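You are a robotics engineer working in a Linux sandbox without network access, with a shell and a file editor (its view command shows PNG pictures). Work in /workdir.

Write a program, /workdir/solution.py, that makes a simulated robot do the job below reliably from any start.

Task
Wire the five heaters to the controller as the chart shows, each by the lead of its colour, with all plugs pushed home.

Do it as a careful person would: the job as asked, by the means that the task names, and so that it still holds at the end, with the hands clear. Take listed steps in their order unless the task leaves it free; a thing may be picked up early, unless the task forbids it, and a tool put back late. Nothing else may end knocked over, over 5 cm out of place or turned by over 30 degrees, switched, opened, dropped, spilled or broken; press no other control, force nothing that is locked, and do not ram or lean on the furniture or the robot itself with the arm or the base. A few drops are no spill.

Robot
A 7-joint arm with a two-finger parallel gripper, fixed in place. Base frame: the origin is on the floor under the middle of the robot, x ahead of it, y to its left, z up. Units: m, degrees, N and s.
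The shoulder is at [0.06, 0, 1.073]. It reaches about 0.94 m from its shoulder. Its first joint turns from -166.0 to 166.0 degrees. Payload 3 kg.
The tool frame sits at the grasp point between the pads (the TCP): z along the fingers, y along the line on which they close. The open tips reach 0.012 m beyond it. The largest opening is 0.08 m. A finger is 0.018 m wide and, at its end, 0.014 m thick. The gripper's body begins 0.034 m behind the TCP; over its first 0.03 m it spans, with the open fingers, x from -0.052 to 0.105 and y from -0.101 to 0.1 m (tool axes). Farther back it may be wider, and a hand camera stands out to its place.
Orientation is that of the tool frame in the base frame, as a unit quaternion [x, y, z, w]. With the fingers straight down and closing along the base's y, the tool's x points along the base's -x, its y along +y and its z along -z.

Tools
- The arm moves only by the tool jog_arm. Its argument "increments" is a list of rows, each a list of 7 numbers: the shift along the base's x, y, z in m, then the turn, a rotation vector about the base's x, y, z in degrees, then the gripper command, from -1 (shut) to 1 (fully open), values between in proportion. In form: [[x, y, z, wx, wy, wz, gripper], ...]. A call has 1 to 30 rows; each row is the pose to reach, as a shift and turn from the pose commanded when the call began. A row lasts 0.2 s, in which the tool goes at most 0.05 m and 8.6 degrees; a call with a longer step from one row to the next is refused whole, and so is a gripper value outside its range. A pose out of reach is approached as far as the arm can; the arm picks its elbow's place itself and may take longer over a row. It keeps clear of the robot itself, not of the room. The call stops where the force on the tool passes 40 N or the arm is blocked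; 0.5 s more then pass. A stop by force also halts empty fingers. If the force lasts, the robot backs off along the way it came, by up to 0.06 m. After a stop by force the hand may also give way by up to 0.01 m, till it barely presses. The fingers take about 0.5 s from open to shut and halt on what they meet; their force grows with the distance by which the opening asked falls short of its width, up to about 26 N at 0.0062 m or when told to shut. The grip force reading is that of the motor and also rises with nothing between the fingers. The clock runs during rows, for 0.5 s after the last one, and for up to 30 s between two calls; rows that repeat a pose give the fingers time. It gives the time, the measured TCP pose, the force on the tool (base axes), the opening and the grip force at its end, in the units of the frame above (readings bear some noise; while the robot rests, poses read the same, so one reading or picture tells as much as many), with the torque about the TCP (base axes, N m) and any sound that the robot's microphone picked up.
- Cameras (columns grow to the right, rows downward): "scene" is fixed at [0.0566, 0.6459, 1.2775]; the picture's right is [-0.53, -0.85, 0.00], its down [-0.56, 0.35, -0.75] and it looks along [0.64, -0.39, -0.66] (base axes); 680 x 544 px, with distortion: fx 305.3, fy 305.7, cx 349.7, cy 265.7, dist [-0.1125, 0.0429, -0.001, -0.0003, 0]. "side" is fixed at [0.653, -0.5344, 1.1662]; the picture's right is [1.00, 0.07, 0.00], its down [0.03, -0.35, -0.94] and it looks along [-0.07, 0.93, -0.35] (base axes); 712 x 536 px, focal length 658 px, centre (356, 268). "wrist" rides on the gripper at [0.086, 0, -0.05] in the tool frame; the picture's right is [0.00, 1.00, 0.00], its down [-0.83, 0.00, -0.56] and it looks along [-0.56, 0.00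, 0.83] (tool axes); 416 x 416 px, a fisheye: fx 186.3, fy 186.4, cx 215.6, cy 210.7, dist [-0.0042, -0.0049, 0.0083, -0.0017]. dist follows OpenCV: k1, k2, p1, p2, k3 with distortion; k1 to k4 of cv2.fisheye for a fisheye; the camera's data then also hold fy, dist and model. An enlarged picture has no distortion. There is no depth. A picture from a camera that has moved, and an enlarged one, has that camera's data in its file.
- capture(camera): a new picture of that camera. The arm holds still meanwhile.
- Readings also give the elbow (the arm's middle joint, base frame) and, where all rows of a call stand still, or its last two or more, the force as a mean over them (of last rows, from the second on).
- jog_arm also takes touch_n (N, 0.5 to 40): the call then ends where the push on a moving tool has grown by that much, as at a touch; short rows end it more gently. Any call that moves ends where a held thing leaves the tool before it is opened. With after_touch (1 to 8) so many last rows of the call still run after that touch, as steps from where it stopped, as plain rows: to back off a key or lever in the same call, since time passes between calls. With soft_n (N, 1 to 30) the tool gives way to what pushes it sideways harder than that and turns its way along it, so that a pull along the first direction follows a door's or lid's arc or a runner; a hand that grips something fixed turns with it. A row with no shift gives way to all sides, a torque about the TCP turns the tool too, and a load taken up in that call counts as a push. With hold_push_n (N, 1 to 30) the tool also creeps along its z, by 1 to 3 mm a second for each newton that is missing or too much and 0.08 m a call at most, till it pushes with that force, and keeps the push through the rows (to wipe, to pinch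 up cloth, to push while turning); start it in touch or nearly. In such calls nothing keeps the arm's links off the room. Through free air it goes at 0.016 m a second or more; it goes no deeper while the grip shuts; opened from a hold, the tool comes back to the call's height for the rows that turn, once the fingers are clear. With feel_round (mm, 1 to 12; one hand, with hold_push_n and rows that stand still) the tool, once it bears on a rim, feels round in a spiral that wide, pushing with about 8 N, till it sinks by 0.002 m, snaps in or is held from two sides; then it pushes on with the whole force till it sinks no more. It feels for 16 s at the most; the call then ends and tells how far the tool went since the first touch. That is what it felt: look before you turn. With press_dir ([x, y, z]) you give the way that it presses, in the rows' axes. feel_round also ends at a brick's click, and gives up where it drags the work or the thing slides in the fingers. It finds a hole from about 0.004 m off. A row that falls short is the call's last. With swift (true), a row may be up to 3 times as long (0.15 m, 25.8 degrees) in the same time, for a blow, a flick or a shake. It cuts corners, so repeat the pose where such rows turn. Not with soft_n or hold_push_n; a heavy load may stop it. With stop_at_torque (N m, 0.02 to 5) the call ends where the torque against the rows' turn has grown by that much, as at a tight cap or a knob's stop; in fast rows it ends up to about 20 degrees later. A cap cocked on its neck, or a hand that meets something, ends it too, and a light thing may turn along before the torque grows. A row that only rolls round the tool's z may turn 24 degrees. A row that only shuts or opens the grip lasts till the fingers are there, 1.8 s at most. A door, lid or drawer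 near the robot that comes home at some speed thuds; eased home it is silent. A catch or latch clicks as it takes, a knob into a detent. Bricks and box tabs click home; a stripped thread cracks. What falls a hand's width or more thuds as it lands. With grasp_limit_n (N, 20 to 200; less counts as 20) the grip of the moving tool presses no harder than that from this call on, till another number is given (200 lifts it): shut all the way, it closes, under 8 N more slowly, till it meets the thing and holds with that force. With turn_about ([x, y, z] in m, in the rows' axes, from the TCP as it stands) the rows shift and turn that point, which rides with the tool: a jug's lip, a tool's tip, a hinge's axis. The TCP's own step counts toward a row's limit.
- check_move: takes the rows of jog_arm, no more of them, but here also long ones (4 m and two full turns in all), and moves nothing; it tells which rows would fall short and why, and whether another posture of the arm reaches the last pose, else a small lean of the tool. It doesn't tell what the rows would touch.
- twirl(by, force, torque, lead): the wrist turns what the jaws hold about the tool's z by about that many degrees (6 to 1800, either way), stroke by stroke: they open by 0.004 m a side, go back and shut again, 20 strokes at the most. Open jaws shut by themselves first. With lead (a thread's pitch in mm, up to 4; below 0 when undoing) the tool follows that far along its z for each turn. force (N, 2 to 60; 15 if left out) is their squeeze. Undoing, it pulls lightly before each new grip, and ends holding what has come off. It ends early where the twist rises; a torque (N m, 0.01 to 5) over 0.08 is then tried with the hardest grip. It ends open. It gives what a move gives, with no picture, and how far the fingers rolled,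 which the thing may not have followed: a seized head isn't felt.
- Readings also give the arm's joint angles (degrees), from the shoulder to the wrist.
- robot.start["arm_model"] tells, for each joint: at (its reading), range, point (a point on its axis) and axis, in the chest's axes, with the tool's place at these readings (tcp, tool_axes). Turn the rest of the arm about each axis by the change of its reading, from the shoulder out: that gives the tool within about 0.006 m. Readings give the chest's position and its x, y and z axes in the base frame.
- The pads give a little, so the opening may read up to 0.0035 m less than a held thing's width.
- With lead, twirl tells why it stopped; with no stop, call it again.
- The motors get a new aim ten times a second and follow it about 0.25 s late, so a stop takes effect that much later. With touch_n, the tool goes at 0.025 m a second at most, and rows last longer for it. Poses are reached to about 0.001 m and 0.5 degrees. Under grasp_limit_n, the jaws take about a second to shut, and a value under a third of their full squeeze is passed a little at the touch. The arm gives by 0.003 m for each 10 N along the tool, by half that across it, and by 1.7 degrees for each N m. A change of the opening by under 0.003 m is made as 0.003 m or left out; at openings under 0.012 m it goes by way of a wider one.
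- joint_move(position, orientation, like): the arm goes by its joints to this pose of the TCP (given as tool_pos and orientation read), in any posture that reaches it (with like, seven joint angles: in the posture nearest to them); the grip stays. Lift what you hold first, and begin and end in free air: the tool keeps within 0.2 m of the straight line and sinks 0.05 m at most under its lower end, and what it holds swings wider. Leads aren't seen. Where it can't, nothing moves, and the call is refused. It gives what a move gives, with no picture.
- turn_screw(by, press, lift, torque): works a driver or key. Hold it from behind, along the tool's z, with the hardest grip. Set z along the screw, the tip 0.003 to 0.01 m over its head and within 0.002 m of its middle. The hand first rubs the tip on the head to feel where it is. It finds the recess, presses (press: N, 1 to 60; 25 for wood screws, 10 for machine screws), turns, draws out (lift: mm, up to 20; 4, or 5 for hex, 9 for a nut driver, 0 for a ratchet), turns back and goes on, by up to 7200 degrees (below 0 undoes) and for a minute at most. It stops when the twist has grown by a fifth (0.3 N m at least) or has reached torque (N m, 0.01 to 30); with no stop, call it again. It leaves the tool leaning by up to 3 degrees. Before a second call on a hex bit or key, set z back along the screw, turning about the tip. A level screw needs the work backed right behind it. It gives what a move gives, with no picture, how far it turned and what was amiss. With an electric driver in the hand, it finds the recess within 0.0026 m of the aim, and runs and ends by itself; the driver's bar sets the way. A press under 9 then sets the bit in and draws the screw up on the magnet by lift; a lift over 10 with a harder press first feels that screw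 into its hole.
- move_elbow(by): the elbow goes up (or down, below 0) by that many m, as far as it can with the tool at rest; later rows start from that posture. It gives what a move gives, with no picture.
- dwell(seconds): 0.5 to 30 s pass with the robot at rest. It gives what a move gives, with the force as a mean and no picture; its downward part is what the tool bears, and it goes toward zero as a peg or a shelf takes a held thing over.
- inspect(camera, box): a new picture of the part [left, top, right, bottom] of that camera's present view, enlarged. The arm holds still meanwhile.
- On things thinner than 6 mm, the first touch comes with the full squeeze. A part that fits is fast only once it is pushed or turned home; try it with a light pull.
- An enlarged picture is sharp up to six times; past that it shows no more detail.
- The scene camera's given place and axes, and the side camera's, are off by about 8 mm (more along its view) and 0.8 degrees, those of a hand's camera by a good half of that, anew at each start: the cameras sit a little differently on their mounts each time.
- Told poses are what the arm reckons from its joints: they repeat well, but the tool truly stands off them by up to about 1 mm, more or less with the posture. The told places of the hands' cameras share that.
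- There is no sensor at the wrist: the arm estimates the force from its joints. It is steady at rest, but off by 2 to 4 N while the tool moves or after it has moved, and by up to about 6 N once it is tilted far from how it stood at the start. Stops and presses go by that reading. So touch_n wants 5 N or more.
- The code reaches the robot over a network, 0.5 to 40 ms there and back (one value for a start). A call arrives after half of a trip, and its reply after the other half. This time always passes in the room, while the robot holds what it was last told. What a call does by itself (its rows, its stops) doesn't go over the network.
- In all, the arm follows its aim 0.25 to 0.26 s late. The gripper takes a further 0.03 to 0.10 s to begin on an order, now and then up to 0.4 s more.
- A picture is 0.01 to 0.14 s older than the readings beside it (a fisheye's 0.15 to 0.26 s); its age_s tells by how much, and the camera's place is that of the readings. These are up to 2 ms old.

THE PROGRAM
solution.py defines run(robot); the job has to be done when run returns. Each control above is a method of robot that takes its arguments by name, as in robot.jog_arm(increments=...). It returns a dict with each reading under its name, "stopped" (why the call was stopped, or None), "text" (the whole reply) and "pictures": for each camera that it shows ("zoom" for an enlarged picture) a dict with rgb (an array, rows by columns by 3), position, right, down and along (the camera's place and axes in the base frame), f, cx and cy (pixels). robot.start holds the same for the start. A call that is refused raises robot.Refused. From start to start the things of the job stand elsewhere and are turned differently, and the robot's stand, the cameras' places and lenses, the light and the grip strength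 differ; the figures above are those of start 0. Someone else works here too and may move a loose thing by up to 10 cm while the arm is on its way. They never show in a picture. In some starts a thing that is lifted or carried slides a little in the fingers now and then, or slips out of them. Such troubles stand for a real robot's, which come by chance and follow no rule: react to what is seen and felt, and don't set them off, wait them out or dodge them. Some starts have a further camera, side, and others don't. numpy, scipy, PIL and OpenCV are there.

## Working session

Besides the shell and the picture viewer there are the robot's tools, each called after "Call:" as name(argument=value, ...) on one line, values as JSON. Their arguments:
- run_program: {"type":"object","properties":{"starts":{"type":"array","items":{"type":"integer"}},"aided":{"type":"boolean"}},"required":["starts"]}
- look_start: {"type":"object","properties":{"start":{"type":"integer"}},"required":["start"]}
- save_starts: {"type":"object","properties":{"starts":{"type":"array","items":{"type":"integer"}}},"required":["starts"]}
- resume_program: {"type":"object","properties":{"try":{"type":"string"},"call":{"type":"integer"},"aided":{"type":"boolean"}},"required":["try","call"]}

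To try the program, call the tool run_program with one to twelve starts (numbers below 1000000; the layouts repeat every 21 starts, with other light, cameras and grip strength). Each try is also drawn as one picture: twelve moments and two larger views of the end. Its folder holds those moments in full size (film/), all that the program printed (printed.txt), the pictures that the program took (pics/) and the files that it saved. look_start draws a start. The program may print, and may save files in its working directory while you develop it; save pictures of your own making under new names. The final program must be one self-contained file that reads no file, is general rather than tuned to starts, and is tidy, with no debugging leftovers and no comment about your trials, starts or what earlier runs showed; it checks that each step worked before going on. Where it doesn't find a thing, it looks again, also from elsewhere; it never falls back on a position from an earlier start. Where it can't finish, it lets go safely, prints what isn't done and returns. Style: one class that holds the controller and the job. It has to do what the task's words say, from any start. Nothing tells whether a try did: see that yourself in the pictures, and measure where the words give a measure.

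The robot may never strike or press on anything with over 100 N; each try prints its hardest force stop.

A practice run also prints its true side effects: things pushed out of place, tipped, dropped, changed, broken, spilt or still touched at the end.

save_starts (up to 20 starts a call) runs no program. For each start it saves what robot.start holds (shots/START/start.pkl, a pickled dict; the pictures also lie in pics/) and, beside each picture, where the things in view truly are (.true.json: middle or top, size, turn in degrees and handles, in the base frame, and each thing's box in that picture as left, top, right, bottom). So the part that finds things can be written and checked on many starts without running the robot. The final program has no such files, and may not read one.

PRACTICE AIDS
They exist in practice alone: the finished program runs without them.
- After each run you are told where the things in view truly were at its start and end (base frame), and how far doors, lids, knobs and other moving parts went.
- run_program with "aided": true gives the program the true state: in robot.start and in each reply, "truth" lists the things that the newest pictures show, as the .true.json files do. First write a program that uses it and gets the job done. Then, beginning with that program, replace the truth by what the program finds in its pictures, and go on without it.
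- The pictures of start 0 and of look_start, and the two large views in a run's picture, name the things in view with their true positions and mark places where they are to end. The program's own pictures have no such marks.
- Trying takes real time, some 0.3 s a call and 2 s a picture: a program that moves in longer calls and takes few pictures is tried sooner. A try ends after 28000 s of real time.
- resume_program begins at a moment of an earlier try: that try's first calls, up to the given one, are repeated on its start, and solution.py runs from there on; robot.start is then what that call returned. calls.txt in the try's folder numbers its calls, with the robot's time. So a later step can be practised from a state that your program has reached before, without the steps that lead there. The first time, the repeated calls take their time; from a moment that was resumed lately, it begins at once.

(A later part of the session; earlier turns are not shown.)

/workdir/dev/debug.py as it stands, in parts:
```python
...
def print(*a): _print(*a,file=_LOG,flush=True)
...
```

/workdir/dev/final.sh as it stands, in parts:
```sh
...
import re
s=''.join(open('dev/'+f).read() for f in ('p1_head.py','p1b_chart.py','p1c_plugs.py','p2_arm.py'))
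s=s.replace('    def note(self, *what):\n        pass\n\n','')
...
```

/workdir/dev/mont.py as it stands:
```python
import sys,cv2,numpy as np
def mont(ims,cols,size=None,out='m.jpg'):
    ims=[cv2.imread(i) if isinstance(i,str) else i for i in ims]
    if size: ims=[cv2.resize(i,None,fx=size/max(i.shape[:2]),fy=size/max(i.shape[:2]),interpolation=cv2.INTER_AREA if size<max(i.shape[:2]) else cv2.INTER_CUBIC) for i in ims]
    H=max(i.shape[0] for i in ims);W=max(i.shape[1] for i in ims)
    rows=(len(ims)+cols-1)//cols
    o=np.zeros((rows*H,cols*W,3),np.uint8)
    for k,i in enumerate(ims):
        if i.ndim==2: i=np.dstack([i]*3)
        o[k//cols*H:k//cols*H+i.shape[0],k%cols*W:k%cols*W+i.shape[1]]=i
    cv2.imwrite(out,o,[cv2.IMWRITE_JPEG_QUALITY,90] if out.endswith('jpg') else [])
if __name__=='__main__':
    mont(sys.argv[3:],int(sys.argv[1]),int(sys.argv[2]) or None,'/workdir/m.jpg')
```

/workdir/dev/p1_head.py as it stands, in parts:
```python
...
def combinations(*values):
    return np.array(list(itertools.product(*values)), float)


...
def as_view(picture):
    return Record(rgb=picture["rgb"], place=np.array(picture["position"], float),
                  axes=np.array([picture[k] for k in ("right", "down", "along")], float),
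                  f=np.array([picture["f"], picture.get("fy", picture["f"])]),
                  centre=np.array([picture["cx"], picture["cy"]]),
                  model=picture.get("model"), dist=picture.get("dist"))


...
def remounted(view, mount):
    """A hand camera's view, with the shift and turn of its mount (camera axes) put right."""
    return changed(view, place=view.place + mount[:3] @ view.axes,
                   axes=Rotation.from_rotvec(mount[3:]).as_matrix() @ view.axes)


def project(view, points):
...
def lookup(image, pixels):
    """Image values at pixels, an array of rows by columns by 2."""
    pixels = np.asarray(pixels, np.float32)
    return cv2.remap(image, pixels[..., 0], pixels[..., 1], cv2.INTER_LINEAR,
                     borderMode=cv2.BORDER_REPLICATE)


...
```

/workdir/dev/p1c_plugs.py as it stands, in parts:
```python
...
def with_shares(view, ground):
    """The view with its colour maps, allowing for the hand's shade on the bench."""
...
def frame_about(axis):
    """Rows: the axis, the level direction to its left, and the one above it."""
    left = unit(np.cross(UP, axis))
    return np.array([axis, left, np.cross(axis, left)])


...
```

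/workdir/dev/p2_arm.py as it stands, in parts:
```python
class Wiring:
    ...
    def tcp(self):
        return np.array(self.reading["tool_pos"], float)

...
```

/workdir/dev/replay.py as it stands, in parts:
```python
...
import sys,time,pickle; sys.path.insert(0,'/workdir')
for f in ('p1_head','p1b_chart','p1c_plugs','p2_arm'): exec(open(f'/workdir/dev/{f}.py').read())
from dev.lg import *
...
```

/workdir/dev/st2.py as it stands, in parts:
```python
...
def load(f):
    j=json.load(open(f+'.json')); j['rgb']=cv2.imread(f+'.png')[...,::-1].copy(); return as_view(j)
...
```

View /workdir/m.jpg

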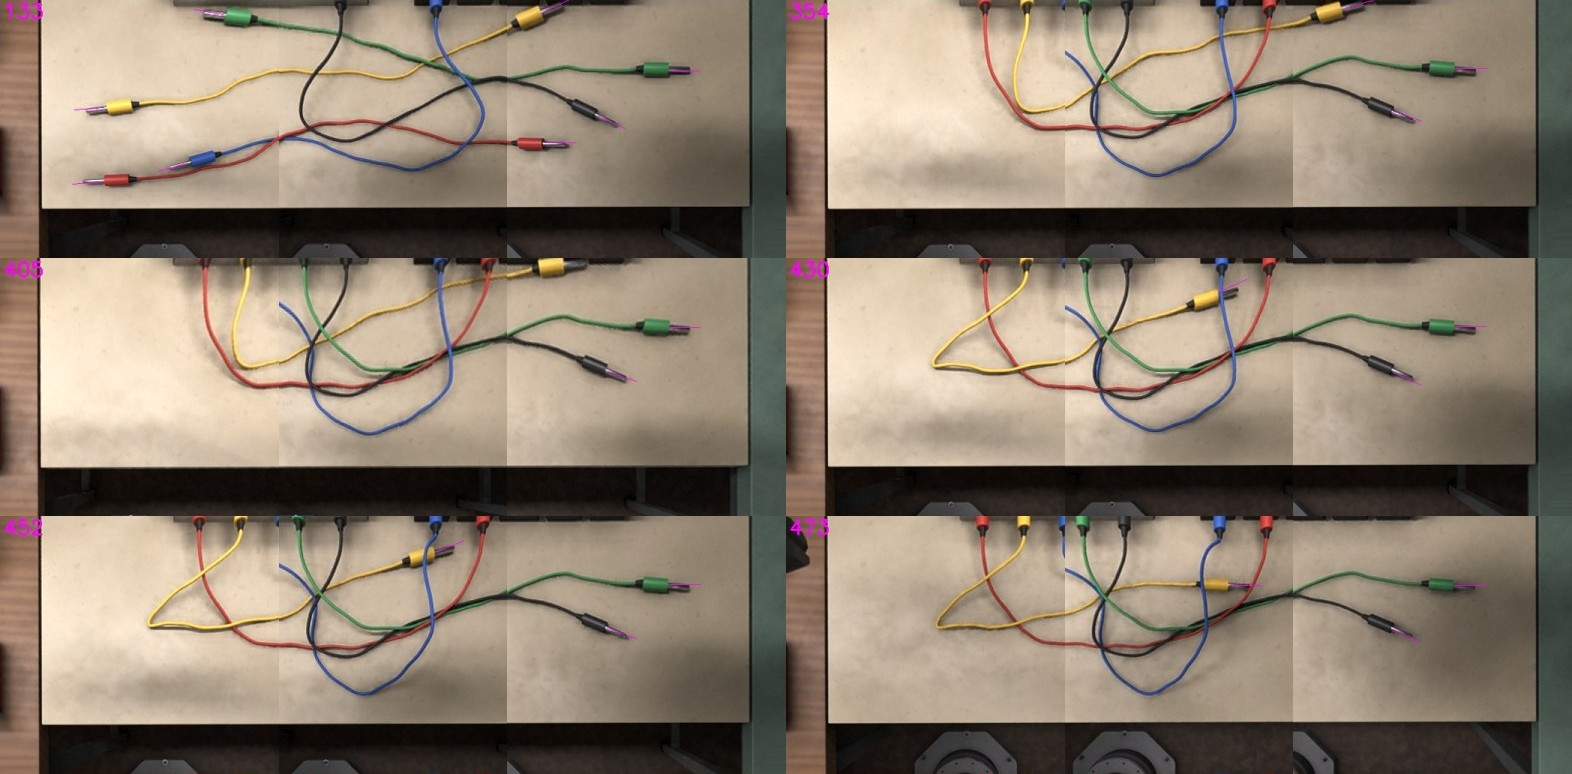

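```bash
cd /workdir; cat > dev/st3.py <<'P'
import re,glob,sys
rows=[]
for f in sorted(glob.glob('runs/0[23]*_start*/log.txt')):
    if int(f[5:8])<26: continue
    blocks=open(f).read().split('=== look')[1:]
    for b in blocks:
        m=re.search(r'^shift (\d+) (\w+) \[(-?\d+), (-?\d+), (-?\d+)\] (-?\d+) (\w+) ([\d.]+)',b,re.M)
        if not m: continue
        t=re.search(r'Trying again: (.*)',b)
        rows.append((m[7],int(m[4]),int(m[3]),int(m[5]),int(m[6]),float(m[8]),f[5:-8],m[1],m[2],t[1][:40] if t else ''))
L=[r for r in rows if r[0]=='lengthwise']
import numpy as np
for lo,hi in ((-400,-75),(-75,-50),(-50,-35),(-35,-25),(-25,-18),(-18,0)):
    s=[r for r in L if lo<=r[1]<hi]
    print(lo,hi,len(s),'failed',sum(bool(r[-1]) for r in s))
for r in L:
    if r[-1] or r[1]>=-20: print(r[1:])
C=[r for r in rows if r[0]=='cable']
print('cable',len(C))
for r in C: print(r[1:])
P
python dev/st3.py
```

```text
-400 -75 68 failed 0
-75 -50 52 failed 6
-50 -35 55 failed 9
-35 -25 27 failed 5
-25 -18 23 failed 3
-18 0 20 failed 5
(-20, -33, 9, 109, 2.06, '026_start29', '512', 'red0', 'the fingers did not take hold.')
(-11, -148, 8, 77, 1.57, '026_start37', '329', 'yellow0', '')
(-11, -39, 10, 88, 1.24, '026_start40', '77', 'black0', 'the fingers did not take hold.')
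(-12, -39, 10, 88, 1.24, '026_start40', '93', 'black0', 'the fingers did not take hold.')
(-36, 530, 8, -92, 0.62, '026_start40', '202', 'black1', 'the fingers did not take hold.')
(-11, -41, 8, 84, 1.39, '026_start40', '229', 'black0', '')
(-30, 503, 12, -89, 0.97, '026_start40', '401', 'black1', 'the fingers did not take hold.')
(-31, 503, 12, -92, 0.99, '026_start40', '439', 'black1', 'the fingers did not take hold.')
(-28, 511, 12, -89, 0.61, '026_start40', '466', 'black1', 'the lead was caught or lost on the way.')
(-17, 509, 12, -85, 1.2, '026_start40', '499', 'black1', 'the fingers did not take hold.')
(-11, 467, 8, -94, 1.61, '027_start55', '233', 'yellow1', '')
(-41, 386, 8, -74, 2.09, '027_start55', '587', 'green1', 'the lead was caught or lost on the way.')
(-40, 384, 8, -75, 2.72, '027_start55', '611', 'green1', 'the lead was caught or lost on the way.')
(-45, 382, 8, -80, 2.45, '027_start55', '630', 'green1', 'the lead was caught or lost on the way.')
(-47, 381, 8, -81, 1.99, '027_start55', '648', 'green1', 'the lead was caught or lost on the way.')
(-17, 369, 8, -98, 1.99, '027_start56', '277', 'yellow1', '')
(-11, -39, 8, 86, 1.96, '027_start57', '156', 'green0', '')
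(-19, -45, 8, 83, 1.41, '027_start60', '161', 'green0', '')
(-19, 366, 8, -76, 2.02, '027_start60', '301', 'yellow1', '')
(-11, -38, 8, 88, 1.34, '028_start61', '85', 'black0', '')
(-13, 406, 8, -80, 2.92, '028_start61', '261', 'green1', '')
(-19, 371, 8, -81, 2.18, '028_start70', '108', 'yellow1', '')
(-12, 467, 8, -94, 1.5, '028_start76', '234', 'yellow1', '')
(-11, 438, 8, -88, 2.0, '028_start82', '204', 'green1', '')
(-23, 354, 7, -83, 2.05, '031_start0', '110', 'yellow1', 'the arm was stopped in row 1: the force ')
(-16, 347, 7, -81, 2.25, '031_start0', '135', 'yellow1', '')
(-19, 371, 8, -81, 2.05, '031_start70', '112', 'yellow1', '')
(-48, 498, 8, -107, 1.41, '031_start70', '433', 'green1', 'the lead was caught or lost on the way.')
(-31, 357, 8, -87, 1.59, '032_start100', '135', 'green1', 'the lead was caught or lost on the way.')
(-7, -143, 8, 73, 1.71, '032_start100', '327', 'yellow0', '')
(-66, 224, 8, 56, 2.12, '032_start102', '220', 'green0', 'something is under the fingers.')
(-66, 224, 8, 56, 2.16, '032_start102', '236', 'green0', 'something is under the fingers.')
(-20, 460, 8, -82, 1.62, '032_start89', '350', 'green1', '')
(-55, -153, 10, 89, 0.61, '032_start95', '110', 'black0', 'the fingers did not take hold.')
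(-50, -168, 8, 86, 1.01, '032_start95', '135', 'black0', 'the lead was caught or lost on the way.')
(-64, -101, 12, 83, 0.68, '032_start95', '234', 'black0', 'the fingers did not take hold.')
(-67, -113, 15, 80, 0.71, '032_start95', '304', 'black0', 'the fingers did not take hold.')
(-15, 370, 8, -85, 1.65, '032_start98', '111', 'yellow1', '')
(-11, -38, 8, 86, 1.76, '032_start99', '174', 'green0', '')
(-20, 345, 8, -67, 2.64, '037_start102', '138', 'yellow1', 'the fingers did not take hold.')
(-13, 354, 8, -74, 2.54, '037_start102', '162', 'yellow1', 'the fingers did not take hold.')
(-19, -45, 8, 83, 2.21, '037_start102', '185', 'green0', '')
(-13, 363, 8, -75, 2.38, '037_start102', '360', 'yellow1', 'the fingers did not take hold.')
(-53, 197, 8, -73, 2.33, '037_start102', '435', 'yellow1', 'the lead was caught or lost on the way.')
(-50, 200, 8, -74, 2.05, '037_start102', '457', 'yellow1', 'the lead was caught or lost on the way.')
(-19, 371, 8, -82, 1.35, '037_start112', '120', 'yellow1', '')
(-29, -152, 8, 76, 1.29, '037_start112', '329', 'yellow0', 'the lead was caught or lost on the way.')
(-37, 400, 8, -100, 1.46, '037_start113', '230', 'green1', 'the lead was caught or lost on the way.')
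(-12, 405, 8, -93, 1.96, '037_start20', '235', 'green1', '')
(-14, 370, 8, -98, 1.6, '037_start98', '740', 'yellow1', '')
cable 179
(-17, -43, 7, 95, 5.84, '026_start29', '553', 'red0', '')
(-19, 43, 7, 55, 3.87, '026_start29', '570', 'red0', 'the lead was caught or lost on the way.')
(-18, 38, 7, 60, 3.99, '026_start29', '588', 'red0', '')
(-12, 451, 7, -70, 10.79, '026_start40', '482', 'green1', 'the fingers did not take hold.')
(-11, 451, 7, -70, 9.29, '026_start40', '513', 'green1', '')
(-37, 349, 7, -15, 4.88, '026_start40', '530', 'green1', 'the lead was caught or lost on the way.')
(-37, 345, 7, -15, 5.84, '026_start40', '549', 'green1', 'the fingers did not take hold.')
(-36, 346, 7, -20, 7.01, '026_start40', '574', 'green1', '')
(-75, 348, 7, 130, 4.9, '026_start40', '633', 'black1', '')
(14, 528, 7, -48, 8.3, '026_start40', '695', 'green1', '')
(-6, 416, 8, -73, 10.04, '027_start55', '463', 'green1', 'the fingers did not take hold.')
(-9, 404, 7, 80, 9.7, '027_start55', '479', 'green1', 'the fingers did not take hold.')
(-13, 410, 8, -81, 9.69, '027_start55', '494', 'green1', 'the lead was caught or lost on the way.')
(-23, 405, 7, -65, 8.42, '027_start55', '513', 'green1', 'the lead was caught or lost on the way.')
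(-30, 379, 7, -65, 6.34, '027_start55', '532', 'green1', 'the fingers did not take hold.')
(-30, 379, 7, -65, 7.71, '027_start55', '548', 'green1', 'the lead was caught or lost on the way.')
(-37, 381, 7, -65, 7.8, '027_start55', '566', 'green1', 'the lead was caught or lost on the way.')
(-49, 380, 7, -80, 8.03, '027_start55', '665', 'green1', 'the lead was caught or lost on the way.')
(-58, 357, 7, -55, 7.97, '027_start55', '684', 'green1', '')
(-17, -36, 7, 100, 8.72, '028_start82', '331', 'black0', 'the fingers did not take hold.')
(-1, 13, 8, 66, 8.23, '028_start82', '347', 'black0', 'the lead was caught or lost on the way.')
(-22, 18, 7, 80, 7.41, '028_start82', '400', 'black0', '')
(-305, 68, 8, 144, 6.69, '031_start0', '486', 'red0', '')
(-281, 75, 8, 129, 6.24, '031_start0', '505', 'red0', '')
(-299, 106, 8, 136, 7.52, '031_start0', '524', 'red0', '')
(-300, 110, 8, 136, 5.19, '031_start0', '544', 'red0', 'the lead was caught or lost on the way.')
(-303, 116, 8, 140, 6.66, '031_start0', '563', 'red0', 'the lead was caught or lost on the way.')
(-307, 127, 8, 146, 8.19, '031_start0', '582', 'red0', '')
(-303, 130, 8, 144, 9.22, '031_start0', '600', 'red0', 'the lead was caught or lost on the way.')
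(-315, 251, 8, 175, 3.43, '031_start0', '666', 'red0', '')
(-317, 354, 8, -173, 3.44, '031_start0', '684', 'red0', '')
(-307, 403, 8, -144, 3.6, '031_start0', '702', 'red0', 'the arm was stopped in row 1: the force ')
(-305, 406, 8, -144, 3.99, '031_start0', '722', 'red0', 'the fingers did not take hold.')
(-302, 410, 8, -139, 4.37, '031_start0', '738', 'red0', 'the fingers did not take hold.')
(-308, 402, 8, -150, 5.1, '031_start0', '753', 'red0', 'the fingers did not take hold.')
(-304, 405, 8, -144, 5.6, '031_start0', '768', 'red0', '')
(-299, 394, 8, -137, 5.9, '031_start0', '786', 'red0', 'the fingers did not take hold.')
(-300, 396, 8, -136, 6.38, '031_start0', '801', 'red0', 'the arm was stopped in row 1: the force ')
(-303, 363, 8, -140, 3.62, '031_start0', '819', 'red0', '')
(-303, 317, 8, -176, 3.57, '031_start0', '838', 'red0', 'the fingers did not take hold.')
(-306, 316, 8, -177, 4.02, '031_start0', '854', 'red0', 'the lead was caught or lost on the way.')
(-298, 365, 8, -131, 5.67, '031_start0', '874', 'red0', '')
(-300, 363, 8, -132, 4.68, '031_start0', '892', 'red0', 'the lead was caught or lost on the way.')
(-301, 362, 8, -133, 4.95, '031_start0', '912', 'red0', 'the fingers did not take hold.')
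(-294, 368, 8, -124, 6.93, '031_start0', '928', 'red0', 'the fingers did not take hold.')
(-305, 357, 8, -141, 7.62, '031_start0', '945', 'red0', '')
(-313, 331, 8, -161, 5.64, '031_start0', '964', 'red0', 'the arm was stopped in row 1: the force ')
(-313, 330, 8, -162, 6.1, '031_start0', '980', 'red0', 'the fingers did not take hold.')
(-311, 334, 8, -156, 6.71, '031_start0', '995', 'red0', 'the arm was stopped in row 1: the force ')
(-316, 425, 8, 167, 3.47, '031_start0', '1014', 'red0', 'the arm was stopped in row 1: the force ')
(-314, 277, 8, 176, 3.42, '031_start0', '1034', 'red0', '')
(-303, 393, 8, -143, 7.88, '031_start0', '1054', 'red0', 'the fingers did not take hold.')
(-301, 404, 8, -138, 8.46, '031_start0', '1071', 'red0', 'the arm was stopped in row 1: the force ')
(-303, 406, 8, -138, 9.64, '031_start0', '1088', 'red0', '')
(-298, 396, 8, -134, 9.94, '031_start0', '1106', 'red0', 'the fingers did not take hold.')
(-297, 398, 8, -130, 11.1, '031_start0', '1121', 'red0', 'the fingers did not take hold.')
(-294, 400, 8, -126, 9.77, '031_start0', '1137', 'red0', '')
(-300, 393, 8, -135, 11.16, '031_start0', '1155', 'red0', 'the fingers did not take hold.')
(-299, 388, 8, -136, 9.64, '031_start0', '1173', 'red0', 'the arm was stopped in row 1: the force ')
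(-295, 397, 8, -128, 13.23, '031_start0', '1192', 'red0', 'the fingers did not take hold.')
(-301, 393, 8, -136, 9.43, '031_start0', '1208', 'red0', 'the lead was caught or lost on the way.')
(-304, 359, 8, -139, 9.63, '031_start0', '1229', 'red0', '')
(-311, 332, 8, -161, 8.12, '031_start0', '1247', 'red0', 'the lead was caught or lost on the way.')
(-297, 368, 8, -131, 11.67, '031_start0', '1267', 'red0', '')
(-298, 375, 8, -130, 10.74, '031_start0', '1285', 'red0', 'the fingers did not take hold.')
(-297, 375, 8, -129, 12.14, '031_start0', '1300', 'red0', 'the fingers did not take hold.')
(-293, 378, 8, -124, 10.68, '031_start0', '1316', 'red0', 'the lead was caught or lost on the way.')
(-315, 320, 8, -166, 7.71, '031_start0', '1335', 'red0', 'the arm was stopped in row 1: the force ')
(-311, 340, 8, -153, 9.78, '031_start0', '1355', 'red0', 'the lead was caught or lost on the way.')
(-303, 358, 8, -141, 12.99, '031_start0', '1376', 'red0', 'the fingers did not take hold.')
(-298, 365, 8, -131, 13.67, '031_start0', '1392', 'red0', '')
(-296, 372, 8, -130, 15.3, '031_start0', '1410', 'red0', 'the lead was caught or lost on the way.')
(-308, 354, 8, -143, 11.72, '031_start0', '1429', 'red0', 'the arm was stopped in row 1: the force ')
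(-307, 342, 8, -150, 12.57, '031_start0', '1447', 'red0', 'the arm was stopped in row 1: the force ')
(-313, 413, 8, 162, 3.7, '031_start0', '1467', 'red0', 'the arm was stopped in row 1: the force ')
(-316, 291, 8, -176, 4.02, '031_start0', '1487', 'red0', 'the fingers did not take hold.')
(-314, 288, 8, -179, 5.41, '031_start0', '1503', 'red0', '')
(-300, 392, 8, -138, 11.92, '031_start0', '1521', 'red0', 'the lead was caught or lost on the way.')
(-301, 396, 8, -136, 14.23, '031_start0', '1540', 'red0', 'something is under the fingers.')
(-298, 397, 8, -133, 13.94, '031_start0', '1552', 'red0', 'the lead was caught or lost on the way.')
(-302, 388, 8, -143, 11.09, '031_start0', '1573', 'red0', 'the lead was caught or lost on the way.')
(-300, 367, 8, -134, 15.65, '031_start0', '1595', 'red0', '')
(-289, 372, 8, -119, 14.58, '031_start0', '1615', 'red0', 'the fingers did not take hold.')
(-296, 367, 8, -128, 12.17, '031_start0', '1633', 'red0', 'the arm was stopped in row 1: the force ')
(-290, 373, 8, -121, 16.91, '031_start0', '1652', 'red0', 'the fingers did not take hold.')
(-306, 132, 7, 144, 3.64, '031_start66', '490', 'red0', '')
(-296, 133, 7, 130, 3.82, '031_start66', '510', 'red0', '')
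(-316, 330, 7, -168, 3.47, '031_start66', '528', 'red0', '')
(-318, 270, 7, -173, 3.44, '031_start66', '548', 'red0', '')
(-315, 267, 7, -173, 3.84, '031_start66', '567', 'red0', 'the fingers did not take hold.')
(-315, 266, 7, -174, 4.24, '031_start66', '582', 'red0', 'the fingers did not take hold.')
(-316, 267, 7, -172, 5.45, '031_start66', '597', 'red0', 'the arm was stopped in row 1: the force ')
(-319, 255, 8, 173, 6.01, '031_start66', '617', 'red0', 'the fingers did not take hold.')
(-319, 264, 8, -171, 6.29, '031_start66', '634', 'red0', 'the lead was caught or lost on the way.')
(-318, 269, 7, -178, 7.41, '031_start66', '653', 'red0', '')
(-315, 277, 7, -174, 7.78, '031_start66', '671', 'red0', 'the arm was stopped in row 1: the force ')
(-318, 282, 8, -169, 8.36, '031_start66', '687', 'red0', 'the arm was stopped in row 1: the force ')
(-318, 282, 7, -174, 9.43, '031_start66', '705', 'red0', '')
(-316, 276, 7, -174, 9.26, '031_start66', '725', 'red0', 'the lead was caught or lost on the way.')
(-316, 274, 7, -175, 9.73, '031_start66', '745', 'red0', 'the lead was caught or lost on the way.')
(-317, 281, 7, -176, 9.85, '031_start66', '765', 'red0', 'the arm was stopped in row 1: the force ')
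(-317, 280, 7, 178, 6.03, '031_start66', '782', 'red0', 'the fingers did not take hold.')
(-316, 275, 7, -180, 10.69, '031_start66', '799', 'red0', 'the lead was caught or lost on the way.')
(-317, 285, 7, -176, 9.42, '031_start66', '819', 'red0', '')
(-317, 251, 7, 174, 11.43, '031_start66', '837', 'red0', 'the arm was stopped in row 1: the force ')
(-318, 248, 8, 172, 10.25, '031_start66', '857', 'red0', 'the arm was stopped in row 1: the force ')
(-303, 14, 8, 140, 3.62, '031_start70', '505', 'red0', '')
(-295, 30, 8, 128, 4.96, '031_start70', '526', 'red0', 'the fingers did not take hold.')
(-298, 46, 8, 133, 7.12, '031_start70', '542', 'red0', '')
(-296, 92, 7, 131, 7.34, '031_start70', '560', 'red0', '')
(-296, 96, 8, 129, 4.31, '031_start70', '580', 'red0', 'the lead was caught or lost on the way.')
(-297, 107, 8, 130, 5.85, '031_start70', '601', 'red0', '')
(-302, 131, 8, 139, 4.05, '031_start70', '622', 'red0', 'the lead was caught or lost on the way.')
(-304, 139, 8, 139, 5.71, '031_start70', '644', 'red0', 'the lead was caught or lost on the way.')
(-310, 167, 8, 154, 3.55, '031_start70', '664', 'red0', '')
(-310, 372, 8, -154, 3.55, '031_start70', '685', 'red0', 'the arm was stopped in row 1: the force ')
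(-310, 374, 8, -153, 3.94, '031_start70', '705', 'red0', 'the lead was caught or lost on the way.')
(-312, 365, 8, -159, 4.17, '031_start70', '727', 'red0', 'the lead was caught or lost on the way.')
(-315, 357, 8, -166, 5.48, '031_start70', '748', 'red0', '')
(-289, 338, 8, -154, 3.55, '031_start70', '768', 'red0', 'the arm was stopped in row 1: the force ')
(-288, 343, 8, -149, 4.38, '031_start70', '788', 'red0', 'the arm was stopped in row 1: the force ')
(-314, 326, 8, -161, 3.51, '031_start70', '808', 'red0', '')
(-295, 369, 8, -127, 5.7, '031_start70', '828', 'red0', '')
(-313, 417, 8, -162, 3.5, '031_start70', '848', 'red0', '')
(-306, 416, 8, -143, 3.76, '031_start70', '869', 'red0', '')
(-300, 419, 8, -135, 5.09, '031_start70', '889', 'red0', '')
(-40, 284, 7, -180, 5.59, '031_start70', '909', 'red0', 'the arm was stopped in row 1: the force ')
(-40, 284, 7, -180, 6.9, '031_start70', '927', 'red0', 'the lead was caught or lost on the way.')
(-318, 271, 8, 172, 5.19, '031_start70', '959', 'red0', 'the lead was caught or lost on the way.')
(-312, 273, 8, 156, 5.26, '031_start70', '987', 'red0', 'the fingers did not take hold.')
(-314, 279, 8, 161, 5.1, '031_start70', '1005', 'red0', 'the fingers did not take hold.')
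(-310, 275, 8, 156, 7.04, '031_start70', '1023', 'red0', 'the fingers did not take hold.')
(-311, 275, 8, 157, 5.27, '031_start70', '1039', 'red0', 'the fingers did not take hold.')
(-307, 270, 8, 149, 5.8, '031_start70', '1057', 'red0', '')
(-313, 471, 8, -159, 3.52, '031_start70', '1077', 'red0', '')
(-303, 473, 7, -140, 3.78, '031_start70', '1097', 'red0', 'the arm was stopped in row 1: the force ')
(-307, 433, 8, -146, 5.58, '031_start70', '1114', 'red0', 'the lead was caught or lost on the way.')
(-304, 417, 8, -141, 5.82, '031_start70', '1136', 'red0', '')
(-301, 414, 8, -135, 7.29, '031_start70', '1156', 'red0', '')
(-313, 261, 8, -157, 3.53, '031_start70', '1176', 'red0', '')
(-314, 376, 8, -161, 5.57, '031_start70', '1201', 'red0', 'the lead was caught or lost on the way.')
(-317, 318, 8, -171, 6.83, '031_start70', '1222', 'red0', 'the lead was caught or lost on the way.')
(-315, 330, 8, -173, 7.17, '031_start70', '1244', 'red0', 'the fingers did not take hold.')
(-317, 331, 8, -172, 7.44, '031_start70', '1261', 'red0', '')
(-313, 247, 8, -159, 3.93, '031_start70', '1280', 'red0', 'the lead was caught or lost on the way.')
(-315, 212, 8, 167, 4.11, '031_start70', '1303', 'red0', 'the lead was caught or lost on the way.')
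(-315, 219, 8, 163, 4.21, '031_start70', '1324', 'red0', 'the lead was caught or lost on the way.')
(-308, 228, 8, 152, 3.8, '031_start70', '1346', 'red0', '')
(-317, 358, 8, -166, 6.03, '031_start70', '1366', 'red0', 'the lead was caught or lost on the way.')
(-316, 362, 8, -163, 6.12, '031_start70', '1387', 'red0', 'the lead was caught or lost on the way.')
(-317, 335, 8, -173, 7.95, '031_start70', '1409', 'red0', 'the lead was caught or lost on the way.')
(-316, 344, 8, -170, 6.9, '031_start70', '1430', 'red0', 'the arm was stopped in row 1: the force ')
(-314, 346, 8, -168, 9.2, '031_start70', '1450', 'red0', 'the arm was stopped in row 1: the force ')
(-315, 356, 8, -164, 9.53, '031_start70', '1470', 'red0', 'the arm was stopped in row 1: the force ')
(-317, 302, 8, 169, 9.46, '031_start70', '1495', 'red0', '')
(-316, 365, 8, 177, 7.42, '031_start70', '1514', 'red0', 'the arm was stopped in row 1: the force ')
(-317, 374, 8, -173, 7.85, '031_start70', '1534', 'red0', 'the arm was stopped in row 1: the force ')
(-317, 373, 8, -173, 9.06, '031_start70', '1552', 'red0', 'the fingers did not take hold.')
(-318, 363, 8, 176, 9.42, '031_start70', '1569', 'red0', 'the arm was stopped in row 1: the force ')
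(-315, 373, 8, -172, 9.85, '031_start70', '1589', 'red0', 'the fingers did not take hold.')
(-317, 378, 8, -168, 13.47, '031_start70', '1606', 'red0', '')
(-307, 376, 8, -149, 9.57, '031_start70', '1626', 'red0', 'the fingers did not take hold.')
(-314, 344, 8, 172, 13.17, '031_start70', '1644', 'red0', 'the lead was caught or lost on the way.')
(-314, 319, 8, 158, 13.52, '031_start70', '1665', 'red0', 'the lead was caught or lost on the way.')
(-311, 316, 8, 153, 11.55, '031_start70', '1686', 'red0', 'the lead was caught or lost on the way.')
(-310, 315, 8, 151, 13.34, '031_start70', '1707', 'red0', 'something is under the fingers.')
(-309, 314, 8, 149, 13.57, '031_start70', '1721', 'red0', '')
(-312, 327, 8, 155, 14.65, '031_start70', '1741', 'red0', 'the lead was caught or lost on the way.')
(-67, 402, 7, -155, 6.29, '032_start100', '417', 'green1', '')
(-31, -12, 7, 75, 4.96, '032_start102', '180', 'black1', 'the fingers did not take hold.')
(-19, -43, 7, 80, 8.45, '032_start102', '197', 'green0', '')
(-64, 225, 7, 50, 4.81, '032_start102', '268', 'green0', '')
(-30, 99, 7, 0, 3.99, '032_start102', '411', 'black1', 'the lead was caught or lost on the way.')
(-187, 463, 7, -70, 4.94, '032_start102', '674', 'green1', '')
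(-185, 470, 7, -95, 4.46, '032_start102', '782', 'green1', '')
(-59, 508, 7, -85, 8.0, '032_start98', '417', 'green1', 'the fingers did not take hold.')
(-58, 510, 7, -85, 8.86, '032_start98', '464', 'green1', '')
(-22, 378, 8, -90, 8.36, '037_start102', '408', 'yellow1', '')
(-56, 512, 7, -85, 6.12, '037_start98', '685', 'green1', '')
```

```bash
cd /workdir; grep -E "#(13[6-9]|14[0-7]|16[3-9]|17[01]) " runs/037_start102/log.txt | cut -c1-125; grep -n "def hand_points" -A22 dev/p1*.py | cut -d- -f3- | head -40; grep -n "^[A-Z_]* = " dev/p1_head.py | cut -c1-140
```

```text
   #136 t265.3 d[0.5, 159.1, -149.7] w[28, -21, 16]  p[352.0, -33.8, 84.5] F[0, -2, -1] g0.042 q[-6, 52, 14, 84, 23, 34, -79]
   #139 t270.9 d[-5.8, 7.9, -36.5] w[4, -2, -3]  p[346.6, -25.6, 48.0] F[1, 0, 0] g0.042 q[-8, 57, 18, 84, 27, 27, -83] 
   #140 t272.4 d[-0.4, -0.3, -20.0] w[0, 0, 0] {'touch_n': 6} p[345.9, -25.7, 28.0] F[0, 0, 1] g0.042 q[-8, 60, 18, 82, 27, 2
   #141 t273.8 d[0.4, -0.2, -4.0] w[0, 0, 0] {'touch_n': 6} p[345.9, -25.7, 24.5] F[0, 0, 1] g0.042 q[-8, 60, 18, 82, 27, 26,
   #142 t275.1 d[0.0, 0.0, 0.0] w[0, 0, 0]  p[346.1, -25.9, 24.2] F[-1, -1, 2] g0.0 q[-8, 60, 18, 82, 27, 26, -84] 
   #143 t276.6 d[0.0, 0.0, 0.0] w[0, 0, 0]  p[345.9, -25.4, 24.2] F[0, 0, 1] g0.0423 q[-8, 60, 18, 82, 27, 25, -84] 
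   #144 t277.7 d[0.4, -0.5, -2.2] w[0, 0, 0] {'touch_n': 6} p[346.6, -25.9, 24.2] F[0, -1, 3] g0.0423 q[-8, 60, 18, 82, 26, 2
   #145 t279.1 d[0.0, 0.0, 0.0] w[0, 0, 0]  p[346.7, -26.1, 24.0] F[0, -1, 4] g0.0 q[-8, 60, 18, 82, 27, 26, -83] 
   #146 t281.0 d[0.0, 0.0, 0.0] w[0, 0, 0]  p[346.9, -26.1, 24.4] F[0, 0, -1] g0.0415 q[-8, 60, 18, 82, 27, 26, -83] 
   #147 t283.7 d[0.0, 0.0, 53.6] w[0, 0, 0] {'touch_n': 9} p[346.5, -26.1, 75.8] F[0, -1, -2] g0.0415 q[-9, 54, 18, 85, 26, 2
   #163 t320.0 d[-0.1, 0.5, -41.4] w[0, 0, 1]  p[354.7, -21.7, 45.9] F[1, 0, 1] g0.0415 q[-8, 58, 18, 83, 24, 23, -75] 
   #164 t321.5 d[0.2, -0.4, -19.4] w[0, 0, 0] {'touch_n': 6} p[354.8, -21.9, 26.5] F[1, -1, 2] g0.0415 q[-8, 61, 18, 82, 24, 
   #165 t323.1 d[0.0, -0.3, -4.0] w[0, 0, 0] {'touch_n': 6} p[354.2, -22.5, 22.6] F[1, -1, 1] g0.0415 q[-9, 61, 19, 82, 24, 2
   #166 t324.4 d[0.0, 0.0, 0.0] w[0, 0, 0]  p[354.4, -22.9, 24.0] F[0, -2, 4] g0.0 q[-9, 61, 19, 82, 24, 21, -76] 
   #167 t326.1 d[0.0, 0.0, 0.0] w[0, 0, 0]  p[354.4, -23.0, 24.3] F[0, -1, 0] g0.0418 q[-9, 61, 19, 82, 24, 21, -76] 
   #168 t327.5 d[0.4, 0.9, -3.8] w[0, 0, 0] {'touch_n': 6} p[355.6, -22.4, 23.4] F[0, -1, 1] g0.042 q[-9, 61, 19, 81, 24, 22,
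   #169 t328.2 d[0.0, 0.0, 0.7] w[0, 0, 0]  p[354.4, -22.6, 23.9] F[0, -1, 0] g0.0418 q[-9, 61, 19, 82, 24, 22, -76] 
   #170 t329.5 d[0.0, 0.0, 0.0] w[0, 0, 0]  p[354.8, -22.6, 24.1] F[-1, -1, 0] g0.0 q[-9, 61, 19, 82, 24, 22, -76] 
   #171 t330.9 d[0.0, 0.0, 0.0] w[0, 0, 0]  p[354.9, -23.2, 23.6] F[0, 0, 0] g0.0423 q[-9, 61, 19, 82, 24, 22, -76] 
dev/p1c_plugs.py:218:def hand_points(width, gap):
    """The underside of the hand (tool frame) while its fingers go from a gap to a width."""
    tips = np.linspace(width / 2 + 0.001, gap / 2 + 0.014, 5)
    return np.concatenate([combinations(span(0.009, 0.0045), [*tips, *-tips], [FINGER_REACH]),
                           combinations((-0.009, 0.009), (-gap / 2 - 0.021, gap / 2 + 0.021), [-0.006]),
                           combinations((-0.018, 0.018), span(0.102, 0.017), [-0.035]),
                           combinations((-0.031, 0.031), span(0.102, 0.034), [-0.062]),
                           combinations([-0.053], span(0.03, 0.03), [-0.045]),
                           combinations((0.085, 0.1), span(0.018, 0.009), [-0.049])])


def top_of(plug, points):
    """How high a plug stands at each of the points, with a margin round it."""
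    ahead = level(plug.axis)
    x, y = (points - plug.centre) @ ahead, (points - plug.centre) @ np.cross(UP, ahead)
    beyond = np.abs(x) - BARREL_L / 2 - 0.002
    radius = np.select([beyond < 0, (x > 0) & (beyond < PIN_L), beyond < SLEEVE_L], [BARREL_R, PIN_R, SLEEVE_R], -1)
    return np.where(np.abs(y) < radius + 0.002, plug.centre[2] + x * plug.axis[2] + radius, 0)

dev/p1c_v2.py:161:def hand_points(width, gap):
    """The underside of the hand (tool frame) while its fingers go from a gap to a width."""
    tips = np.linspace(width / 2 + 0.001, gap / 2 + 0.014, 5)
    return np.concatenate([combinations(span(0.009, 0.0045), [*tips, *-tips], [FINGER_REACH]),
                           combinations((-0.009, 0.009), (-gap / 2 - 0.021, gap / 2 + 0.021), [-0.006]),
                           combinations((-0.018, 0.018), span(0.102, 0.017), [-0.035]),
                           combinations((-0.031, 0.031), span(0.102, 0.034), [-0.062]),
                           combinations([-0.053], span(0.03, 0.03), [-0.045]),
                           combinations((0.085, 0.1), span(0.018, 0.009), [-0.049])])


def top_of(plug, points):
    """How high a plug stands at each of the points, with a margin round it."""
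    ahead = level(plug.axis)
    x, y = (points - plug.centre) @ ahead, (points - plug.centre) @ np.cross(UP, ahead)
    beyond = np.abs(x) - BARREL_L / 2 - 0.002
    radius = np.select([beyond < 0, (x > 0) & (beyond < PIN_L), beyond < SLEEVE_L], [BARREL_R, PIN_R, SLEEVE_R], -1)
    return np.where(np.abs(y) < radius + 0.002, plug.centre[2] + x * plug.axis[2] + radius, 0)

dev/p1c_v3.py:189:def hand_points(width, gap):
    """The underside of the hand (tool frame) while its fingers go from a gap to a width."""
12:UP = np.array([0.0, 0.0, 1.0])
13:COLOURS = ("red", "yellow", "green", "blue", "black")
15:TINTS = np.array([[0.59, -0.33, -0.26], [0.33, 0.19, -0.52], [-0.36, 0.33, 0.03], [-0.57, -0.09, 0.66]])
16:SIDES = ("controller", "heaters")
17:MOST_STEPS = 80
18:USUAL_BENCH_HEIGHT = 0.73   # only aims the first look; the height is measured afterwards
21:LENS = np.array([0.086, 0.0, -0.05])
22:LENS_AXES = np.array([[0.0, 1.0, 0.0], [-0.8266, 0.0, -0.5628], [-0.5628, 0.0, 0.8266]])
32:FINGER_REACH = 0.012        # of the finger tips beyond the TCP
33:LEAN = 23                   # of the fingers towards a held plug's pin, so that the hand clears the heaters
34:CARRY_HEIGHT = 0.078        # of the TCP over the bench
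35:PUSHES = (26, 30, 34)       # N, one after the other until a plug is home
```

```bash
cd /workdir; grep -n "def sleeve_shows" -A16 dev/p1c_plugs.py; grep -h "^close.*False" runs/03[27]_*/log.txt | wc -l;  grep -h "^close" runs/03[27]_*/log.txt | wc -l; grep "^close.*False" runs/03[27]_*/log.txt | cut -c1-130; grep -h "^close 42" runs/037_start113/log.txt; cat dev/pv.py
```

```text
210:def sleeve_shows(view, centre, axis):
211-    """Whether the black sleeve is where it should be, so that the pin is at the other end."""
212-    points = centre + combinations((-0.024, -0.022, -0.02), (-0.0015, 0, 0.0015), (0.002,)) @ frame_about(axis)
213-    return lookup(view.shares["black"], project(view, points)[None]).mean() > 0.5
214-
215-
216-# ---------------------------------------------------------------- room for the hand
217-
218-def hand_points(width, gap):
219-    """The underside of the hand (tool frame) while its fingers go from a gap to a width."""
220-    tips = np.linspace(width / 2 + 0.001, gap / 2 + 0.014, 5)
221-    return np.concatenate([combinations(span(0.009, 0.0045), [*tips, *-tips], [FINGER_REACH]),
222-                           combinations((-0.009, 0.009), (-gap / 2 - 0.021, gap / 2 + 0.021), [-0.006]),
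223-                           combinations((-0.018, 0.018), span(0.102, 0.017), [-0.035]),
224-                           combinations((-0.031, 0.031), span(0.102, 0.034), [-0.062]),
225-                           combinations([-0.053], span(0.03, 0.03), [-0.045]),
226-                           combinations((0.085, 0.1), span(0.018, 0.009), [-0.049])])
21
385
runs/032_start100/log.txt:close 377 green at [402.5 -68.2   7.5] yaw 25.4 pitch -0.0 sup [0.58 0.83] sleeve False
runs/032_start102/log.txt:close 116 black at [-12.7 -29.4   7.5] yaw 83.6 pitch -0.0 sup [0.42 0.55] sleeve False
runs/032_start102/log.txt:close 128 black at [-12.5 -29.7   7.5] yaw 83.5 pitch -0.0 sup [0.42 0.55] sleeve False
runs/032_start102/log.txt:close 570 black at [ 508.6 -187.3    7.5] yaw -74.5 pitch -0.0 sup [0.36 0.2 ] sleeve False
runs/032_start102/log.txt:close 627 black at [ 513.8 -211.3   11.5] yaw -75.5 pitch 0.5 sup [0.35 0.36] sleeve False
runs/032_start102/log.txt:close 663 black at [ 490.3 -179.4    7.5] yaw -75.1 pitch -0.0 sup [0.31 0.37] sleeve False
runs/032_start102/log.txt:close 737 black at [ 500.4 -191.     7.5] yaw -99.9 pitch 0.0 sup [0.37 0.23] sleeve False
runs/032_start102/log.txt:close 749 black at [  45.9 -161.4   11.5] yaw 145.4 pitch 26.4 sup [0.23 0.8 ] sleeve False
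runs/032_start102/log.txt:close 761 black at [ 107.1 -147.5    7.5] yaw 156.6 pitch 0.0 sup [0.44 0.36] sleeve False
runs/032_start102/log.txt:close 773 black at [  44.3 -159.2    7.5] yaw 122.9 pitch 0.0 sup [0.2  0.69] sleeve False
runs/032_start102/log.txt:close 878 black at [  39.9 -179.4    7.5] yaw -41.4 pitch -0.0 sup [0.52 0.76] sleeve False
runs/032_start102/log.txt:close 891 black at [  38.5 -179.4    7.5] yaw -41.6 pitch -0.0 sup [0.5  0.58] sleeve False
runs/032_start102/log.txt:close 904 black at [  40.2 -179.3    7.5] yaw -41.7 pitch -0.0 sup [0.5  0.82] sleeve False
runs/032_start102/log.txt:close 938 black at [ 497.9 -138.2    7.5] yaw -90.4 pitch -0.0 sup [0.37 0.45] sleeve False
runs/032_start102/log.txt:close 950 black at [  51.2 -181.1    7.5] yaw -33.7 pitch -0.0 sup [0.46 0.81] sleeve False
runs/032_start102/log.txt:close 974 black at [  51.4 -181.1    7.5] yaw -33.7 pitch -0.0 sup [0.48 0.92] sleeve False
runs/037_start102/log.txt:close 383 yellow at [373.9  -8.6   9.5] yaw -82.9 pitch 0.2 sup [1.   0.99] sleeve False
runs/037_start102/log.txt:close 396 yellow at [373.6  -7.2   7.5] yaw -82.9 pitch 0.0 sup [1.   0.99] sleeve False
runs/037_start102/log.txt:close 478 yellow at [211.7 -88.    7.5] yaw -92.3 pitch -0.0 sup [0.73 0.9 ] sleeve False
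runs/037_start113/log.txt:close 426 green at [ 425.1 -112.     7.5] yaw -115.7 pitch 0.0 sup [0.75 0.95] sleeve False
runs/037_start98/log.txt:close 762 red at [ 352.3 -192.3    7.5] yaw -96.5 pitch -0.0 sup [0.79 0.93] sleeve False
close 426 green at [ 425.1 -112.     7.5] yaw -115.7 pitch 0.0 sup [0.75 0.95] sleeve False
import sys,pickle,cv2,numpy as np
from mont import mont
L=pickle.load(open(f'/workdir/runs/{sys.argv[1]}/log.pkl','rb'))['log']
ims=[]
for c in sys.argv[2:]:
    e=min(L,key=lambda e:abs(e['n']-int(c))); im=cv2.imdecode(e['pic']['rgb'],1)[::-1,::-1,::-1].copy()
    im=cv2.convertScaleAbs(cv2.resize(im,(500,500),interpolation=cv2.INTER_AREA),alpha=1.3); cv2.putText(im,str(e['n']),(4,24),0,0.9,(255,0,255),2); ims.append(im)
mont(ims,3,None,'/workdir/m.jpg')
```

```bash
cd /workdir/dev; python pv.py 037_start113 426; cp ../m.jpg ../a.jpg; python pv.py 037_start98 762; cp ../m.jpg ../b.jpg; python pv.py 037_start102 383 478; python - <<'P'
import cv2,numpy as np
a=cv2.imread('/workdir/a.jpg')[:500,:500];b=cv2.imread('/workdir/b.jpg')[:500,:500];c=cv2.imread('/workdir/m.jpg')[:500,:1000]
cv2.imwrite('/workdir/m.jpg',cv2.resize(np.hstack([a,b,c]),None,fx=.75,fy=.75,interpolation=cv2.INTER_AREA))
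P
```

```text
(no output)
```

View /workdir/m.jpg

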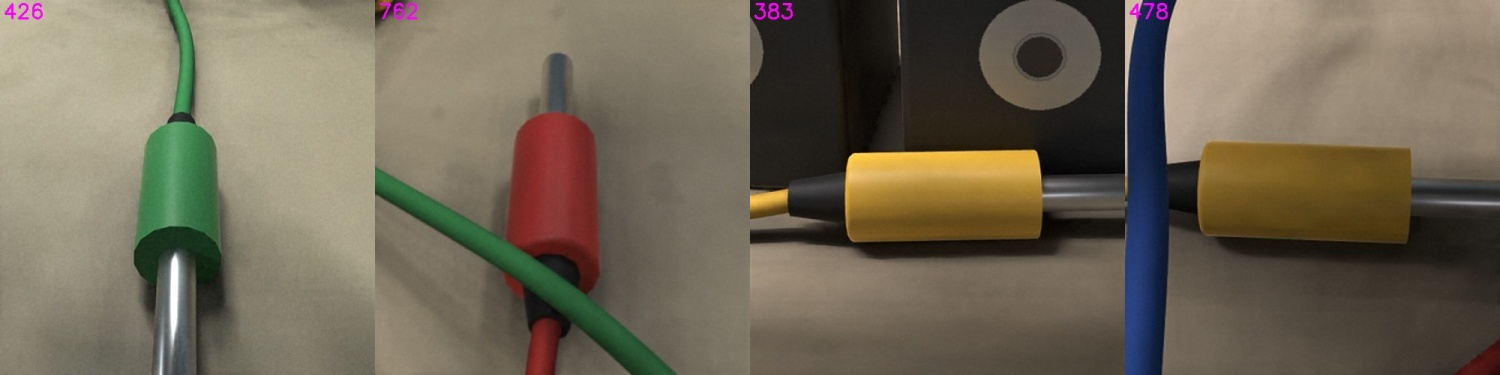

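```bash
cd /workdir/dev; cat replay.py | head -30; cat > k9.py <<'P'
import pickle,glob,sys,re
import numpy as np, cv2
src=''.join(open('/workdir/dev/'+f).read() for f in ('p1_head.py','p1b_chart.py','p1c_plugs.py','p2_arm.py'))
exec(src)
for f in sorted(glob.glob('/workdir/runs/03[27]_*/log.pkl')):
    D=pickle.load(open(f,'rb')); st=D['state']; L=D['log']; looks=sorted(D['states'])
    def V(e):
        p=dict(e['pic']); p['rgb']=cv2.imdecode(p['rgb'],1); return with_shares(remounted(as_view(p),st['mount']),st['ground'])
    txt=open(f.replace('log.pkl','log.txt')).read()
    for kind,n,col,c,ax,sup in D['notes']:
        if kind!='close': continue
        if not re.search(rf'^close {n} .*False',txt,re.M): continue
        close=[e for e in L if e['n']==n][0]; l=max(k for k in looks if k<n)
        ab=[e for e in L if l<e['n']<n][:3]
        a=min(ab,key=lambda e:abs((np.array(e['tool_pos'])-c)@st['right']))
        vs=[V(close),V(a)]
        sh=lambda v,w:lookup(v.shares["black"], project(v, c + combinations((-0.024, -0.022, -0.02), (-0.0015, 0, 0.0015), (0.002,)) @ frame_about(w))[None]).mean()
        print(f[14:-8],n,col,np.round(sup,2),[[round(float(sh(v,w)),2) for v in vs] for w in (ax,-ax)])
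P
python k9.py; grep -n "def with_shares" -A8 p1c_plugs.py;  grep -n "def colour_shares" -A22 p1*.py | grep -v _v | cut -d- -f3-
```

```text
"""replay.py RUN CALL...: plan from the pictures of a logged look."""
import sys,time,pickle; sys.path.insert(0,'/workdir')
for f in ('p1_head','p1b_chart','p1c_plugs','p2_arm'): exec(open(f'/workdir/dev/{f}.py').read())
from dev.lg import *
from dev.lg import _U
Wiring.unwind=lambda s:None; Wiring.approach=lambda *a:None
def replay(run,call,log=None):
    log=log or load(run)[0]; states=_U(open(f'/workdir/runs/{run}/log.pkl','rb')).load()['states']
    call=min(states,key=lambda c:abs(c-call))
    j=Wiring.__new__(Wiring); j.tried=[]; j.mirages=[]; j.reach=.012; j.setbacks=0; vars(j).update(pickle.loads(states[call])); j.edges=j.edges and Record(**j.edges); j.attempts=[Record(**x) for x in j.attempts if isinstance(x,dict)]
    j.reach=j.reach or .012; pics=[l for l in log if l['n']>call][:3]; it=iter(pics); j.reading=pics[0]
    j.rise=lambda:None; j.set_gap=lambda *a,**k:None; j.aim=lambda *a:None; j.reaches=lambda p,a,s:np.linalg.norm(p[:2])<.95
    j.enlarge=lambda p:remounted(as_view(next(it)['pic']),j.mount)
    j.look_over_bench(); return j
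pl=lambda j,p:f"{p.colour}{p.end[1]} {(j.on_bench(p.centre)*1000).round().astype(int).tolist()} {angle_between(j.inward,p.axis):.0f}"
if __name__=='__main__':
    log=load(sys.argv[1])[0]
    for c in sys.argv[2:]:
        j=replay(sys.argv[1],int(c),log); t=time.time()
        print(c,' | '.join(pl(j,p) for p in j.scene.plugs))
        for e in j.next_ends():
            for cost,act,p,kinds in j.options(e): print('   ',e,cost,act.__name__,p.end,[round(min([g.cost for g in k(p)],default=99),2) for k in kinds])
        k,a=j.choose(); d=np.linalg.norm(a.args[1].tcp-a.args[0].centre); print('  ->',k.action,k.end,k.kind,(j.on_bench(a.args[1].tcp)*1000).round(),round(a.args[1].cost,2),pl(j,j.resting_place(a.args[0],d*(d>.08))) if k.action=='shift_plug' else '',round(time.time()-t,1),'s')
032_start100 377 green [0.58 0.83] [[0.08, 0.05], [0.33, 0.5]]
032_start102 116 black [0.42 0.55] [[0.0, 0.0], [0.0, 0.0]]
032_start102 128 black [0.42 0.55] [[0.0, 0.0], [0.0, 0.0]]
032_start102 570 black [0.36 0.2 ] [[0.0, 0.0], [0.0, 0.0]]
032_start102 627 black [0.35 0.36] [[0.0, 0.0], [0.0, 0.0]]
032_start102 663 black [0.31 0.37] [[0.0, 0.0], [0.0, 0.0]]
032_start102 737 black [0.37 0.23] [[0.0, 0.0], [0.0, 0.0]]
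032_start102 749 black [0.23 0.8 ] [[0.0, 0.19], [0.21, 0.28]]
032_start102 761 black [0.44 0.36] [[0.0, 0.01], [0.0, 0.73]]
032_start102 773 black [0.2  0.69] [[0.01, 0.03], [0.28, 0.19]]
032_start102 878 black [0.52 0.76] [[0.47, 0.0], [0.3, 0.07]]
032_start102 891 black [0.5  0.58] [[0.5, 0.0], [0.29, 0.11]]
032_start102 904 black [0.5  0.82] [[0.47, 0.0], [0.27, 0.0]]
032_start102 938 black [0.37 0.45] [[0.0, 0.0], [0.0, 0.0]]
032_start102 950 black [0.46 0.81] [[0.32, 0.01], [0.61, 0.01]]
032_start102 974 black [0.48 0.92] [[0.29, 0.01], [0.62, 0.0]]
037_start102 383 yellow [1.   0.99] [[0.37, 0.73], [0.2, 0.32]]
037_start102 396 yellow [1.   0.99] [[0.27, 0.62], [0.09, 0.14]]
037_start102 478 yellow [0.73 0.9 ] [[0.34, 0.33], [0.74, 0.12]]
037_start113 426 green [0.75 0.95] [[0.01, 0.79], [0.28, 0.07]]
037_start98 762 red [0.79 0.93] [[0.13, 0.28], [0.05, 0.0]]
28:def with_shares(view, ground):
29-    """The view with its colour maps, allowing for the hand's shade on the bench."""
30-    ratios = cv2.GaussianBlur(view.rgb.astype(np.float32), (0, 0), 0.6) / ground.astype(np.float32)
31-    light = ratios.min(2)
32-    ratios /= np.clip(np.percentile(light[light > 0.5 * np.percentile(light, 95)], 65), 0.5, 1)
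33-    shares = colour_shares(ratios, least=0.3)   # a sheen pales the barrels
34-    return changed(view, ratios=ratios, shares=by_colour(shares))
35-
36-
p1c_plugs.py:5:def colour_shares(ratios, least=(0.6, 0.8, 0.4, 0.65)):
    """How far (0 to 1) each of COLOURS fits, for RGB values given as ratios to the bench top's."""
    logs = np.log(np.asarray(ratios, np.float32) + 0.04)
    bright = logs.mean(-1, keepdims=True)
    along = (logs - bright) @ unit(TINTS).T.astype(np.float32)
    across = np.sqrt(np.maximum(((logs - bright) ** 2).sum(-1, keepdims=True) - along ** 2, 0))
    hues = np.clip(2.2 * (along - 0.8 * across) / np.linalg.norm(TINTS, axis=1) - least, 0, 1)
    hues[..., 1:2] *= np.clip((bright + 1.0) / 0.4, 0, 1)
    dark = np.clip((2.5 * np.minimum(along[..., 3:], 0.15) - bright - 0.65) / 0.3, 0, 1)
    return np.concatenate([hues, dark * (1 - hues.max(-1, keepdims=True))], -1).astype(np.float32)


def by_colour(shares):
    return {colour: shares[..., k].copy() for k, colour in enumerate(COLOURS)}


def evenly_lit(ratios):
    """A map of the bench with the broad shade and glare taken out."""
    light = cv2.morphologyEx(cv2.convertScaleAbs(ratios[::4, ::4].mean(2), alpha=128), cv2.MORPH_CLOSE, np.ones((9, 9)))
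    light = cv2.resize(cv2.medianBlur(light, 15), ratios.shape[1::-1]) / 128
    return (ratios / np.clip(light, 0.6, 1.3)[..., None]).astype(np.float32)
```

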